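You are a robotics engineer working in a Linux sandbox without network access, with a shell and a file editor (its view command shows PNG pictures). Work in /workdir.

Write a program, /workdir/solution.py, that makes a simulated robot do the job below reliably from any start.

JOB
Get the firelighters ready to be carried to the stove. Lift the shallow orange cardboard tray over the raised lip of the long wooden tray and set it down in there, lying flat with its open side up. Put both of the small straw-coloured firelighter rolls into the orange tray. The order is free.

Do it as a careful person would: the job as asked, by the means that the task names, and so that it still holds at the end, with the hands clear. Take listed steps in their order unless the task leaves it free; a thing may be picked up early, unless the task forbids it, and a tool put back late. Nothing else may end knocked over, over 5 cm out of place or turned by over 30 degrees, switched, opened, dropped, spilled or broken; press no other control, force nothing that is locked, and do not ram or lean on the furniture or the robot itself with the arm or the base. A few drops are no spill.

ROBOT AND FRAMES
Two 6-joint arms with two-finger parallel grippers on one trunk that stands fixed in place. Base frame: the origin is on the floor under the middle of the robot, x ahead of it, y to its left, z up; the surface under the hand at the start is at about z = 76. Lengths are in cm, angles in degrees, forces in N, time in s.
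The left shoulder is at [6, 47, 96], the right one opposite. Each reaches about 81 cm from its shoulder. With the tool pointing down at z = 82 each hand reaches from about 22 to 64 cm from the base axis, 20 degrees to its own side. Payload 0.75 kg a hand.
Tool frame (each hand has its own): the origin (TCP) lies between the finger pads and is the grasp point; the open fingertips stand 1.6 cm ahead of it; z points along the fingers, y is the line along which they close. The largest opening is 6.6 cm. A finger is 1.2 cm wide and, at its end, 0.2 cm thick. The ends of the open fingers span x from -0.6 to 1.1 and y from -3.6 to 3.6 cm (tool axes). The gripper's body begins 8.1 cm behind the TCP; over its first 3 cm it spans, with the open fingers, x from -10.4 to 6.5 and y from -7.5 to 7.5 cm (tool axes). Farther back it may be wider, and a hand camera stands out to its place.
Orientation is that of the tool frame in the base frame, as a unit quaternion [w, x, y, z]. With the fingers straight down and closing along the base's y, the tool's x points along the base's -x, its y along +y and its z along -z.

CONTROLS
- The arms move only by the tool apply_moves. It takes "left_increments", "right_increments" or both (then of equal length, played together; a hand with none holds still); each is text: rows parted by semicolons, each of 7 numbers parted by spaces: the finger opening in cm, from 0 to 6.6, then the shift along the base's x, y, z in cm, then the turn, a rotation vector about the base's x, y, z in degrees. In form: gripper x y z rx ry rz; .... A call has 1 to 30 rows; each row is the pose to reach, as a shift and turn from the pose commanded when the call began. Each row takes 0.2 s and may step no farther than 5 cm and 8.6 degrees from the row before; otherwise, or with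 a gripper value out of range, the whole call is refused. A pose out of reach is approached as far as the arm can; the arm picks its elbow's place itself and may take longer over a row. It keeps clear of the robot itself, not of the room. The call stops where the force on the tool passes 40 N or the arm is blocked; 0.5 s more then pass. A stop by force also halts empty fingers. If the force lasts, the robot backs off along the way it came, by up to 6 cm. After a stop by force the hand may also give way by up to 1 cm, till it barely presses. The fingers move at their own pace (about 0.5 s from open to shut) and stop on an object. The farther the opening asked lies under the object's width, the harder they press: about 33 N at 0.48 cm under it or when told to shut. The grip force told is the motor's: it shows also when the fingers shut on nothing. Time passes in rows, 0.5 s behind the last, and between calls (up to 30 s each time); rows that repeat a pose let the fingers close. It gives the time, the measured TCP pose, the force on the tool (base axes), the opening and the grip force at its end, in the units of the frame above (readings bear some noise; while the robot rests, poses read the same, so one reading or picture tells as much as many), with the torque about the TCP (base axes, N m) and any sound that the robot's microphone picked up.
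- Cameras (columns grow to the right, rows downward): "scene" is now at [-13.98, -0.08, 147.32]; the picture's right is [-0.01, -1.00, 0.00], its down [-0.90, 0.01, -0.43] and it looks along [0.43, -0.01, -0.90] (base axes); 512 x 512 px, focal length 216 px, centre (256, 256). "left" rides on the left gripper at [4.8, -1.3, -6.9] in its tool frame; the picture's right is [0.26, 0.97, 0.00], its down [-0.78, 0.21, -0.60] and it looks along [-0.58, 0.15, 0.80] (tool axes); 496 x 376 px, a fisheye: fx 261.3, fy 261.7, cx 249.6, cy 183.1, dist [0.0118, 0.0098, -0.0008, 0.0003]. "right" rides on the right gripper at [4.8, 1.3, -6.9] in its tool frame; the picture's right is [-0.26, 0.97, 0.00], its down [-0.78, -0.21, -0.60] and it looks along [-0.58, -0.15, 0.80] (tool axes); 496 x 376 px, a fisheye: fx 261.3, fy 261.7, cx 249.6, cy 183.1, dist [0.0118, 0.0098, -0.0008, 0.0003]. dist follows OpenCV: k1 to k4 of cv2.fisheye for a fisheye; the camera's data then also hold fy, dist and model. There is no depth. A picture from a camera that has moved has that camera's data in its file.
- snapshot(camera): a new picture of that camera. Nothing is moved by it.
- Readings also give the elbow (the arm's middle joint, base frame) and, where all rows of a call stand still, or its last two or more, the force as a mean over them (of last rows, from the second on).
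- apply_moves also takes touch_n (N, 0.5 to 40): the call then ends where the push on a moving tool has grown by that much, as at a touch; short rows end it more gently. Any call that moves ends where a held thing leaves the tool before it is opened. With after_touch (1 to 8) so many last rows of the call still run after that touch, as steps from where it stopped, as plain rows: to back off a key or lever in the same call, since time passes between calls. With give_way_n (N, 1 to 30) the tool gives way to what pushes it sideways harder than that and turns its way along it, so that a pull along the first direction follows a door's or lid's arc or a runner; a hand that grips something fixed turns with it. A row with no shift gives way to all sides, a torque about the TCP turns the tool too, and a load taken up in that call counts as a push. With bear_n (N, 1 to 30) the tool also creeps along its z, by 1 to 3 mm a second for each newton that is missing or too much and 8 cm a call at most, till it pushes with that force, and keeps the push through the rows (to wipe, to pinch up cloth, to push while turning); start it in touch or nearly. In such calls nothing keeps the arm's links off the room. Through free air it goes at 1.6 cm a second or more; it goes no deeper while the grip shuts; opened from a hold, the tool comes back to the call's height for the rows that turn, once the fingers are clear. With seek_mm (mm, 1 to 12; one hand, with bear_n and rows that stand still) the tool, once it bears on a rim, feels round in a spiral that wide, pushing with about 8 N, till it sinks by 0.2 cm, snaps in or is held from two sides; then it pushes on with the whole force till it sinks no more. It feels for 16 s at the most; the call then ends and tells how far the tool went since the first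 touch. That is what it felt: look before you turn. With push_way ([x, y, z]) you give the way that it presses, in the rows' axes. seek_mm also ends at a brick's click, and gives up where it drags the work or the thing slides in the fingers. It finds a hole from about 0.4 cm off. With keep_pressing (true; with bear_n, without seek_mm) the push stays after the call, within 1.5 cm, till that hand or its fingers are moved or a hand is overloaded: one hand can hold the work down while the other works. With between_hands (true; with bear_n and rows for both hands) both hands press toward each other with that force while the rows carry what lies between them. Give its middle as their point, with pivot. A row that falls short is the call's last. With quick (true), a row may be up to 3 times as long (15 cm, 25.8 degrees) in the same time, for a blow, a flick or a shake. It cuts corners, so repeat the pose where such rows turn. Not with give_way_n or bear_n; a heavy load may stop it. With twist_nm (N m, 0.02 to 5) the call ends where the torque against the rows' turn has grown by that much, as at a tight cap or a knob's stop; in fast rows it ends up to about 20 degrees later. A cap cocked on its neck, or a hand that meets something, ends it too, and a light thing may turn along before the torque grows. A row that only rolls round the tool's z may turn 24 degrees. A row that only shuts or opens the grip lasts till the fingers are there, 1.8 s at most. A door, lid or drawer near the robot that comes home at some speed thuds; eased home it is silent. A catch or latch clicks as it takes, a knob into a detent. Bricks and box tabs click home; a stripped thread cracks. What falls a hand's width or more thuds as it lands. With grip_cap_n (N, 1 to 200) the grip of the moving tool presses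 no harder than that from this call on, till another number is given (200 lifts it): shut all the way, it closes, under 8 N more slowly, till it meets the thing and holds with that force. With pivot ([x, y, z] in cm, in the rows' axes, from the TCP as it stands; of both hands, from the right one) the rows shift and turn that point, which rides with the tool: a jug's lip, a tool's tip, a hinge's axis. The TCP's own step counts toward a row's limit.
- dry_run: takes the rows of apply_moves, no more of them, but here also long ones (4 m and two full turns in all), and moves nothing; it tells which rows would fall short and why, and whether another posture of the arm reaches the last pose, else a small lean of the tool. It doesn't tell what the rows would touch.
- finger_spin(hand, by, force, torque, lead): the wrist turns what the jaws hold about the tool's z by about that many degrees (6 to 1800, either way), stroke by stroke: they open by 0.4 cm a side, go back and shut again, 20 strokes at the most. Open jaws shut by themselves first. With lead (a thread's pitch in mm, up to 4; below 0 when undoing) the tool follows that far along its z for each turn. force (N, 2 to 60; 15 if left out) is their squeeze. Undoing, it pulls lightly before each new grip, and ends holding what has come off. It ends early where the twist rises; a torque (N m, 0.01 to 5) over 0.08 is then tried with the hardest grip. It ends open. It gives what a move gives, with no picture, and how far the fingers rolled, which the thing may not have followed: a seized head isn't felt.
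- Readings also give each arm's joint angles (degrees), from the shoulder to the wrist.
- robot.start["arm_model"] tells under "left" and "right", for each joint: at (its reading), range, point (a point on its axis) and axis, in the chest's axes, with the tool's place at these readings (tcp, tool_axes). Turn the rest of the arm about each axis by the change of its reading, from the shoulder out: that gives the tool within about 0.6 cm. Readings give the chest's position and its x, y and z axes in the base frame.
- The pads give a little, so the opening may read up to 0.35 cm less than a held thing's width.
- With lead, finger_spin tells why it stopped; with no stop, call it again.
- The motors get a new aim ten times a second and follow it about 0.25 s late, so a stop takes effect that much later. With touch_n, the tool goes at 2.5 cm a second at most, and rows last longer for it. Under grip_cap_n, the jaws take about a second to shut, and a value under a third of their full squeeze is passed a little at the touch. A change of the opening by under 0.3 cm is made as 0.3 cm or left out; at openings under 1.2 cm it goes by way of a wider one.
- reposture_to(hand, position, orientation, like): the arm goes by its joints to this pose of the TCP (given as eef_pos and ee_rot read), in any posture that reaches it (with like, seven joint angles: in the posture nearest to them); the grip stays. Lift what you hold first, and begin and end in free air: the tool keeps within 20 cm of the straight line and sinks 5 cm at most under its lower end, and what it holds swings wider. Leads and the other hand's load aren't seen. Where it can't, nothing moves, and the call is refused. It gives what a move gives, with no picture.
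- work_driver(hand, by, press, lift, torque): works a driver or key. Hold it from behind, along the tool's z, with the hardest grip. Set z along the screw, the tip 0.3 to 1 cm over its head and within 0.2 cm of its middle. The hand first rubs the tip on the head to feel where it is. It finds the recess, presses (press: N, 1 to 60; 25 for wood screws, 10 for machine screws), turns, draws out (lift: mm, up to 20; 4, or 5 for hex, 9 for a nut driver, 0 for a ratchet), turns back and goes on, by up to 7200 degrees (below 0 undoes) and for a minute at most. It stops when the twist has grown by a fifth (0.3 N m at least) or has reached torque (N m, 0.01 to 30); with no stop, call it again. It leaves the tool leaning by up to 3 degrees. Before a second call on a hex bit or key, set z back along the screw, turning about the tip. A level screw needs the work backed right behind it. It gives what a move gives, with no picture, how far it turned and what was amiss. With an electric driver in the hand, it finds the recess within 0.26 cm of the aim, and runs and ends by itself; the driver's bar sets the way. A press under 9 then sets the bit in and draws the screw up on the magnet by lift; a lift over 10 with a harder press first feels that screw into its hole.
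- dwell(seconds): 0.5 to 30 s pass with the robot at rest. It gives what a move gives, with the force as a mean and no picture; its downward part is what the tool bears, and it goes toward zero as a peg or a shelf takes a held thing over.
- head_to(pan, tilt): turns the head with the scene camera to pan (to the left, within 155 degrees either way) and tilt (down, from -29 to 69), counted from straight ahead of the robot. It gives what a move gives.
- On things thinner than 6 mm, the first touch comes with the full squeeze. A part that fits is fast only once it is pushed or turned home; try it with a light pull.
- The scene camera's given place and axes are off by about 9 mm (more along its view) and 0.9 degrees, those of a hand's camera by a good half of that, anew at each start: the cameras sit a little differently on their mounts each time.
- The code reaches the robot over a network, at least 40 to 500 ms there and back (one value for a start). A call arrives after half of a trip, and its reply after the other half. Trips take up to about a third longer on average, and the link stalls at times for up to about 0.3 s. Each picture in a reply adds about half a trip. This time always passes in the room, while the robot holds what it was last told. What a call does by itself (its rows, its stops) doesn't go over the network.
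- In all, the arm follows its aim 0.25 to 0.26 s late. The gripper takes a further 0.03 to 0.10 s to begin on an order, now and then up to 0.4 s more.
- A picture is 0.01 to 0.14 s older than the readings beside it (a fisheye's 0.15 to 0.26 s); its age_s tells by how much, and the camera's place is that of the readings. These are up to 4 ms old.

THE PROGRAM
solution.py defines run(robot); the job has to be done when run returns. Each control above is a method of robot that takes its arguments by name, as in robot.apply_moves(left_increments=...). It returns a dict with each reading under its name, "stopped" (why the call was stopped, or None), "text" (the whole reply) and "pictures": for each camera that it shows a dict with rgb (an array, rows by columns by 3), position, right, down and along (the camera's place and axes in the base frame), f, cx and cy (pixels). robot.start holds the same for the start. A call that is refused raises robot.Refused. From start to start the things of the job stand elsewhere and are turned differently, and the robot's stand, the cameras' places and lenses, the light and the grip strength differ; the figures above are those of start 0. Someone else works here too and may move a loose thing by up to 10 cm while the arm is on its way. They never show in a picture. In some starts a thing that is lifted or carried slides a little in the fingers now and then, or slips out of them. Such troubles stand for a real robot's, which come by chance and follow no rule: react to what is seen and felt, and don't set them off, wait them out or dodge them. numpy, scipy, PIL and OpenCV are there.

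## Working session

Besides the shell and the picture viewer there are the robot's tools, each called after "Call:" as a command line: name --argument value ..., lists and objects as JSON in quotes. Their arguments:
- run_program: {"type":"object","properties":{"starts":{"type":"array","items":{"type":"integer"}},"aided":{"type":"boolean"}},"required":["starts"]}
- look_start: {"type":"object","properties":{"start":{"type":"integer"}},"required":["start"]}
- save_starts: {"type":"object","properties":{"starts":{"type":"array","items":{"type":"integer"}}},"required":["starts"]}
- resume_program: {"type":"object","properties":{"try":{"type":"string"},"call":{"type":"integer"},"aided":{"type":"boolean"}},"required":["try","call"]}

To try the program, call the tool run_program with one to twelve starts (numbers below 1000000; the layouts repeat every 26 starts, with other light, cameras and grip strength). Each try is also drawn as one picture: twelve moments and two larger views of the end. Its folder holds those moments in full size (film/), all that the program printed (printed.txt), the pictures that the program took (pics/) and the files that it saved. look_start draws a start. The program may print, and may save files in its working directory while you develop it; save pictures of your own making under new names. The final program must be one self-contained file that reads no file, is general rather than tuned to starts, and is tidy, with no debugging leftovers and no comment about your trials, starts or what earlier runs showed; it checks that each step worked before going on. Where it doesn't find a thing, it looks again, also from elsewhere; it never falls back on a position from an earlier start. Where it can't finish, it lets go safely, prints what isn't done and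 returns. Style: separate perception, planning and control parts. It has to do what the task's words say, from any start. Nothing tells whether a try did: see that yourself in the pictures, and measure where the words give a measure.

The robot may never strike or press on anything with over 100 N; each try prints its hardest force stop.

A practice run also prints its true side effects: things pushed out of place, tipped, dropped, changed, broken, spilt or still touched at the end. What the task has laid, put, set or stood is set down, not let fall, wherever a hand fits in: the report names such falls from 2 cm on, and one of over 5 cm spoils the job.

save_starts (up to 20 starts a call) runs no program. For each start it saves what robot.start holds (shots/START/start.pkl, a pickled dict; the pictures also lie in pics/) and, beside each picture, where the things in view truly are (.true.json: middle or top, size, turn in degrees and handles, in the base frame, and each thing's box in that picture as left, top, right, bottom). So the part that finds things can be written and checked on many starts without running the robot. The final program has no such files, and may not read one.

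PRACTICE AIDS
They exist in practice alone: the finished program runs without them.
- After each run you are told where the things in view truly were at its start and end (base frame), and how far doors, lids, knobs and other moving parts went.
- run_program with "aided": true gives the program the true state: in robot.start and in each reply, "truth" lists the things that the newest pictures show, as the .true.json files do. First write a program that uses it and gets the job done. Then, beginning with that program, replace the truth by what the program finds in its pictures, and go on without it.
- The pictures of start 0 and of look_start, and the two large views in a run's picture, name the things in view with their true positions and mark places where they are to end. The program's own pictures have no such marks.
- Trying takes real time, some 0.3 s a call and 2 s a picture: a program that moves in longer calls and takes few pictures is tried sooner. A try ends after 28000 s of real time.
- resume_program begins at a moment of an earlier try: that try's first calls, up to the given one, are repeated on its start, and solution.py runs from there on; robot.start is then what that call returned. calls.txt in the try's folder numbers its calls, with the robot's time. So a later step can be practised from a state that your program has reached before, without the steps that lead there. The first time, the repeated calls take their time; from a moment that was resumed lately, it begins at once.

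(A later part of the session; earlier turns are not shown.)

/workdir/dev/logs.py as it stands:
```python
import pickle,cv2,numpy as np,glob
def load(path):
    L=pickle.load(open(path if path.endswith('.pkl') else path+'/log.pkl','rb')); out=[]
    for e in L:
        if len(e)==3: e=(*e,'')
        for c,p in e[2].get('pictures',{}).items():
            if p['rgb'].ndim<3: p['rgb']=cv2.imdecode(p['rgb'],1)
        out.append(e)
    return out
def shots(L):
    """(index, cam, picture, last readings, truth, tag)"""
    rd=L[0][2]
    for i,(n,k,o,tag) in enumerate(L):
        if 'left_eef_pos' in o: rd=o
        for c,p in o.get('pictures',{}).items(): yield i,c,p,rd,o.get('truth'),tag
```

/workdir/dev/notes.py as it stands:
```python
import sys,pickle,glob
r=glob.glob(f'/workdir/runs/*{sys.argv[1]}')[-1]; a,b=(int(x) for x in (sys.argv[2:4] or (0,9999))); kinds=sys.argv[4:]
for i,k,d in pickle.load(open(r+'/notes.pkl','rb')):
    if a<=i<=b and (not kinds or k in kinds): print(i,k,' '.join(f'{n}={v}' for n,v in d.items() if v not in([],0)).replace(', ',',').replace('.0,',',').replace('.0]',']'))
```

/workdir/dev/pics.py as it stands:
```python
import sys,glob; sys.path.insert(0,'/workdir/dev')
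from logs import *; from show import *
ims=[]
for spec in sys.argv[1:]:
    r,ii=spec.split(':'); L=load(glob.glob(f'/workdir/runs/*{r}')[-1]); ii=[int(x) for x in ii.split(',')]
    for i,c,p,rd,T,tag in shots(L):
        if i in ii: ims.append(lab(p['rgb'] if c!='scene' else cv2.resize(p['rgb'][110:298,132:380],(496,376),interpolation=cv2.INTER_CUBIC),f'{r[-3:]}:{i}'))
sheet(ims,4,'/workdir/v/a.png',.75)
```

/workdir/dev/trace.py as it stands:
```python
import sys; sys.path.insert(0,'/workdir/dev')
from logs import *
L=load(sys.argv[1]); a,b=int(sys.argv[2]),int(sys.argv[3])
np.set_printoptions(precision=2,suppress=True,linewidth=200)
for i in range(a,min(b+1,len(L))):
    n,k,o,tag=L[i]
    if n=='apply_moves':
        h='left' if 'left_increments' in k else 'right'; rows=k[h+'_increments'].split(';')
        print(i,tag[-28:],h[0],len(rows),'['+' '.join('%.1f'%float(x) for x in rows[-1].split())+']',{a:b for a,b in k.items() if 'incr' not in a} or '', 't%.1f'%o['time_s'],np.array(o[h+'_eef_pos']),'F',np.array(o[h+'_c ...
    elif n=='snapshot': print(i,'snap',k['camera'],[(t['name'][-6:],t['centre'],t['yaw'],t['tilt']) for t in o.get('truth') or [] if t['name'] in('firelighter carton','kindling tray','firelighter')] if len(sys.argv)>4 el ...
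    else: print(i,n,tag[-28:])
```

```bash
cd /workdir && python dev/notes.py 014_start29 | cut -c1-250; python dev/events.py runs/014_start29; python dev/events.py runs/012_start{16,23,24,25,26,28,30} | grep -v 'moved ighter' | cut -c1-170
```

```text
2 survey offset=[0,0] tray=([43,5.3,78.5],80,0) carton=([40.8,2.2,77.8],79,0) tsc=[0.92,0.83] cc=[2.1,23.9] spots=[(0.345,[63,20]),(0.17,[56,32]),(0.056,[48,29]),(0.053,[54,26])]
4 survey offset=[0,0] tray=([43.2,5.5,78.5],80,0) carton=([41.1,2.3,77.8],78,0) tsc=[0.92,0.69] cc=[2.6,23.9] spots=[(0.185,[57,32]),(0.052,[50,25]),(0.046,[49,30]),(0.039,[54,27])]
6 survey offset=[0,0] tray=([43.6,5.1,78.5],80,0) carton=([41.3,1.8,77.8],78,0) tsc=[0.91,0.71] cc=[1.2,43.2] spots=[(0.194,[58,32]),(0.148,[64,19]),(0.069,[50,25]),(0.068,[49,29])]
8 survey offset=[0,0] tray=([42.4,5.6,78.5],81,0) carton=([40.2,2.6,77.8],79,0) tsc=[0.89,0.72] cc=[2.6,25.6] spots=[(0.169,[56,32]),(0.056,[38,40]),(0.039,[49,25]),(0.038,[48,30])]
10 carton offset=[0,0] seen=([41.5,3.1,78],83,6) was=([40.2,2.6,77.8],79,0) fit=[3.5,1,6]
10 inspect offset=[1.3,0.5] tray=([42.4,5.6,78.5],81,0) carton=([40.2,2.6,77.8],83,0) packed=[([41,1,78.4],51,0)] loose=[([39.8,4.9,78.4],170,0)] f=[([39.5,4.8],[0.51,0.21,8.36,2.77,1,1,0.82]),([40.6,4.4],[0.23,0.24,7.51,3.02,1,1,0.91]),([41,1],[1,0.
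13 survey offset=[1.3,0.5] tray=([43,5.2,78.5],80,0) carton=([40.9,2.2,77.8],78,0) packed=[([41.5,0.5,78.4],46,0)] loose=[([39.8,4.9,78.4],170,0)] tsc=[0.92,0.69] cc=[2.4,25.4] spots=[(0.191,[57,32]),(0.174,[63,19]),(0.064,[50,25]),(0.056,[48,29])]
13 plan offset=[1.3,0.5] hand=left thing=firelighter roll at=([39.8,4.9,78.4],170,0) to=([41.6,5.5,78.4],168,0) into=orange tray cost=5.3 opening=5.6 lean=7
15 roll offset=[1.3,0.5] seen=([39.7,5,78.4],170,0) was=([39.8,4.9,78.4],170,0) f=[([39.4,5],[0.47,0.21,8.51,2.77,1,1,0.76]),([40.9,4.3],[0.14,0.21,7.6,3.08,1,1,0.85]),([41.3,1.4],[1,0.21,7.52,2.34,1,1,1]),([39.7,5],[1,0.21,7.32,2.31,1,1,1])]
17 roll offset=[1.2,0.6] seen=([40.2,5.2,78.4],171,0) was=([39.8,4.9,78.4],170,0) f=[([40.1,5.1],[0.41,0.21,8.54,2.78,1,1,0.71]),([44,2.9],[0.99,0.18,5.79,2.36,1,1,1]),([40.2,5.2],[1,0.18,7.91,2.37,1,1,1]),([44.1,3],[0.77,0.17,5.5,2.29,1,1,1]),([40.4
17 aim offset=[1.6,1] v=[0.6,0.6,-0,-0,0.3,0.8]
18 settled offset=[1.6,1]
23 load offset=[1.6,1] load=([41.2,5.9,85.1],168,2) grasp=[0.9,0,0.7] rise=0.17
23 carton offset=[1.6,1] seen=([39.9,3.7,78.2],80,1) was=([40.9,2.2,77.8],78,0) fit=[0.6,1,1]
23 over offset=[0.6,2.5] v=[-0.7,1.2,-6.7,-1.4,-1.5,1.8]
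25 load offset=[0.6,2.5] load=([41.4,5.5,81.7],170,0) grasp=[0.8,0,0.7] rise=0.18
25 carton offset=[0.6,2.5] seen=([40.9,2.4,78.2],80,1) was=([40.9,2.2,77.8],80,0) fit=[0.3,1,1]
25 over offset=[0.7,2.7] v=[0.1,0.3,-3.3,0,-0.3,0.3]
26 lowered offset=[0.7,2.7] v=0.2
30 carton offset=[0.7,2.7] seen=([40.4,2.2,78.2],83,4) was=([40.9,2.2,77.8],80,0) fit=[0.9,1,4]
30 inspect offset=[0.2,2.7] tray=([43,5.2,78.5],80,0) carton=([40.9,2.2,77.8],83,0) packed=[([42.1,-0.1,78.4],75,0),([41.2,5.3,78.4],168,0)] f=[([41.4,4.9],[0.15,0.23,7.7,3.08,1,1,0.91]),([42,-0.1],[1,0.23,7.79,2.2,1,1,1]),([41.1,5.3],[1,0.23,7.65,2.
33 survey offset=[0.2,2.7] tray=([43,5.4,78.5],80,0) carton=([40.5,3.8,77.8],79,0) packed=[([41.5,1.5,78.4],72,0),([40.9,6.9,78.4],164,0)] tsc=[0.92,0.69] cc=[3.7,23.9] spots=[(0.197,[57,32]),(0.191,[63,19]),(0.072,[50,25]),(0.066,[48,29])]
== runs/014_start29
   23 moved carton (array([41.9,  4. , 77.8]), -101.0, 0) -> (array([42. ,  5.5, 77.8]), -103.0, 0) hands [41.9  7.  85.8] [ 24.  -37.9 103.3]
   23 moved ighter (array([41.9,  2.9, 79.9]), 76.0, 33) -> (array([42.5,  2.9, 78.5]), 73.0, 0) hands [41.9  7.  85.8] [ 24.  -37.9 103.3]
   30 moved ighter (array([42.3,  8.1, 81.8]), -14.0, 4) -> (array([41.9,  8.8, 78.5]), -13.0, 0) hands [40.3  7.2 88. ] [ 24.  -37.9 103.4]
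== runs/012_start16
   44 inhand carton was [0.6 6.8 1.6 0.  0.1] now [-0.3  6.4  0.9 -0.2  0.7] gap 0.26 z 87.9 at [42.5 14.  87.1]
   47 inhand carton was [-0.3  6.4  0.9 -0.2  0.7] now [-0.3  6.3  1.  -0.3  0.9] gap 0.26 z 85.0 at [42.1 14.6 83.9]
   72 moved carton (array([42. , 15.1, 77.8]), 89.0, 0) -> (array([41.7, 16.2, 77.8]), 89.0, 0) hands [41.8 14.9 89.8] [ 23.9 -37.9 103.4]
   83 inhand ighter was None now [ 3.  -0.   0.3  0.3 11.4] gap 2.46 z 89.3 at [42.3 17.8 89.3]
   87 inhand ighter was [ 3.   0.1  0.5  0.2 11.3] now [ 2.9  0.1  0.4  0.1 11.1] gap 2.46 z 82.9 at [40.6 18.8 82.8]
== runs/012_start23
   19 inhand carton was [ 2.  -6.7  2.2 -0.3  0.6] now [ 2.  -6.7  2.3 -0.3  0.8] gap 0.23 z 85.7 at [42.9  6.2 83.3]
   22 inhand carton was [ 2.  -6.7  2.3 -0.3  0.8] now [ 2.1 -6.8  1.3 -0.3  0.1] gap 0.29 z 79.4 at [42.9  6.6 78. ]
   59 inhand ighter was None now [-1.  -0.1  0.8  0.4  0.9] gap 2.33 z 87.6 at [42.8  3.8 86.9]
== runs/012_start24
   43 inhand carton was [0.6 7.  1.4 0.  0.5] now [ 0.7  7.   0.6 -0.1  0. ] gap 0.29 z 78.7 at [49.  19.8 77.8]
   60 inhand ighter was [ 0.9 -0.   0.6 -0.   0.6] now [ 0.9 -0.1  0.6  0.   0.8] gap 2.32 z 83.0 at [51.9 19.3 82.1]
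   65 moved carton (array([49. , 20.1, 77.8]), 173.0, 0) -> (array([48.1, 20.5, 77.8]), 173.0, 0) hands [48.7 19.8 89.7] [ 24.1 -37.9 103.8]
== runs/012_start25
== runs/012_start26
   39 inhand carton was [-1.7  7.   1.2  0.1  0.1] now [-0.8  6.1  1.3  0.   0.2] gap 0.23 z 86.5 at [43.3 15.2 85.1]
   62 inhand ighter was None now [ 1.  -0.7  0.6  0.   0.9] gap 2.32 z 87.6 at [43.8 17.4 86.9]
   81 inhand ighter was None now [-0.4 -0.7  0.7 -0.1  1. ] gap 2.34 z 86.0 at [42.3 11.  85.5]
== runs/012_start28
   36 inhand carton was [-0.8 -6.5  1.8 -0.1  0.6] now [-0.5 -6.6  2.1 -0.2  0.8] gap 0.22 z 87.2 at [48.9 12.4 84.8]
   43 inhand carton was [-0.5 -6.7  2.2 -0.2  0.8] now [-0.5 -6.8  1.2 -0.3  0. ] gap 0.29 z 79.2 at [49.7 12.2 77.8]
   84 moved carton (array([49.1, 12.4, 77.8]), -91.0, 0) -> (array([48.6, 13.2, 77.8]), -91.0, 0) hands [46.9 13.6 88. ] [ 24.1 -38.1 103.7]
== runs/012_start30
   56 inhand ighter was None now [-0.9 -0.1  0.6 -0.1  1.1] gap 2.33 z 87.6 at [49.2 15.8 87.1]
```

```bash
cd /workdir && python dev/notes.py 012_start16 72 90 | cut -c1-250; python dev/trace.py runs/012_start16 75 85 t; python dev/pics.py 012_start16:76,78,83,85 011_start16:64,66,71,73
```

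```text
72 carton offset=[1.4,1] seen=([39.3,13.9,77.8],89,4) was=([40.5,13.8,77.8],91,0) fit=[1.6,1,4]
72 inspect offset=[0.2,1.2] tray=([40.9,13.5,78.5],92,0) carton=([40.5,13.8,77.8],89,0) packed=[([41,10.4,78.4],175,0)] loose=[([22,10.8,77.2],105,0)] f=[([41,10.4],[1,0.28,6.92,2.34,1,1,1])]
74 survey offset=[0.2,1.2] tray=([40.8,13.5,78.5],91,0) carton=([40.1,14.8,77.8],88,0) packed=[([40.5,11.4,78.4],173,0)] loose=[([22,10.8,77.2],105,0)] tsc=[0.85,0.67] cc=[2.7,13.2] spots=[(0.96,[22,11]),(0.29,[62,29]),(0.11,[49,-26]),(0.102,[53,37])
74 plan offset=[0.2,1.2] hand=left thing=firelighter roll at=([22,10.8,77.2],105,0) to=([40.2,18.2,78.4],-2,0) into=orange tray cost=6.7 opening=4.2 lean=19
76 roll offset=[0.2,1.2] seen=([22.5,9,77.2],104,0) was=([22,10.8,77.2],105,0) f=[([22.5,9],[0.65,0.15,7.31,2.2,1,0.65,1])]
78 roll offset=[0.7,-0.6] seen=([22.3,11.5,77.2],104,0) was=([22,10.8,77.2],104,0) f=[([22.3,11.5],[1,0.17,7.27,2.13,1,1,1])]
78 aim offset=[1.1,0.1] v=[0.3,0.7,-0,-0.1,0.2,-0.5]
79 settled offset=[1.1,0.1]
83 load offset=[1.1,0.1] load=([41.1,18.3,88],-2,2) grasp=[-2.8,-0.5,1.3] rise=0.2
83 carton offset=[1.1,0.1] seen=([39.1,15.7,77.9],90,2) was=([40.1,14.8,77.8],88,0) fit=[0.6,1,2]
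83 over offset=[0,0.9] v=[-2,0.8,-9.6,-2.1,0,1.8]
85 load offset=[0,0.9] load=([39.9,18.2,81.7],-1,2) grasp=[-2.7,-0.5,1.3] rise=0.3
85 carton offset=[0,0.9] seen=([40.5,15.2,77.3],90,4) was=([40.1,14.8,77.8],90,0) fit=[1.8,1,4]
85 over offset=[0.4,1.2] v=[0.6,0.4,-3.2,-1.8,0.7,0.7]
87 load offset=[0.4,1.2] load=([40,18.1,81.7],0,0) grasp=[-2.7,-0.5,1.3] rise=0.29
87 carton offset=[0.4,1.2] seen=([40.2,14.7,77.4],90,4) was=([40.1,14.8,77.8],90,0) fit=[1.2,1,4]
87 over offset=[0.5,1.1] v=[0.2,0,-3.2,0.4,0.1,0.1]
88 lowered offset=[0.5,1.1] v=-0.1
75 move/come_over/come_down l 16 [6.6 -1.1 -25.8 -16.8 -9.8 18.4 -75.0]  t142.9 [22.89 12.29 87.76] F [ 2.  -1.   6.4] gap 6.6 0.0 
76 snap left [('carton', [41.7, 16.2, 77.8], 89.0, 0), ('g tray', [42.6, 15.0, 78.5], 92.0, 0), ('ighter', [41.8, 12.6, 78.5], -2.0, 0), ('ighter', [23.8, 12.0, 77.3], -75.0, 0)]
77 move/come_over/come_down l 8 [4.2 0.6 -3.4 -5.8 -0.9 -1.3 -1.8]  t145.9 [23.55  8.88 81.96] F [ 2.1 -2.1  5.2] gap 4.19 0.1 
78 snap left [('carton', [41.7, 16.2, 77.8], 89.0, 0), ('g tray', [42.6, 15.0, 78.5], 92.0, 0), ('ighter', [41.8, 12.6, 78.5], -2.0, 0), ('ighter', [23.8, 12.0, 77.3], -75.0, 0)]
79 move/grasp/settle/come_down l 8 [4.2 0.3 0.7 -3.3 -0.1 0.2 -0.5] {'touch_n': 24.0} t149.0 [23.9   9.49 78.65] F [ 4.3 -3.6  9.6] gap 4.19 0.0 
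80 move/grasp/grip l 1 [0.0 0.0 0.0 0.0 0.0 0.0 0.0] {'grip_cap_n': 10.0} t151.0 [23.81  9.53 78.5 ] F [-1.3  1.4  5.9] gap 2.46 10.7 
81 move/bring/carry/rise l 7 [0.0 0.0 0.0 11.1 -0.0 -0.0 0.0]  t153.2 [23.61  9.98 87.74] F [ 1.2 -0.7 -8.8] gap 2.46 9.4 
82 move/bring/carry l 16 [0.0 15.9 8.4 0.0 2.1 0.1 -105.6]  t157.3 [39.28 17.89 89.27] F [-9.7  8.3  0.7] gap 2.46 10.4 
83 snap left [('carton', [41.7, 16.2, 77.8], 89.0, 0), ('g tray', [42.6, 15.0, 78.5], 92.0, 0), ('ighter', [41.8, 12.6, 78.5], -2.0, 0), ('ighter', [42.3, 17.8, 89.3], 178.0, 114)]
84 move/bring/line_up/come_down l 8 [0.0 -2.5 0.8 -6.8 -0.0 0.0 1.8]  t160.2 [37.16 18.61 82.88] F [ 1.9 -1.8  5.1] gap 2.46 10.5 
85 snap left [('carton', [41.7, 16.2, 77.8], 89.0, 0), ('g tray', [42.6, 15.0, 78.5], 92.0, 0), ('ighter', [41.8, 12.6, 78.5], -2.0, 0), ('ighter', [40.2, 18.5, 82.8], 179.0, 113)]
```

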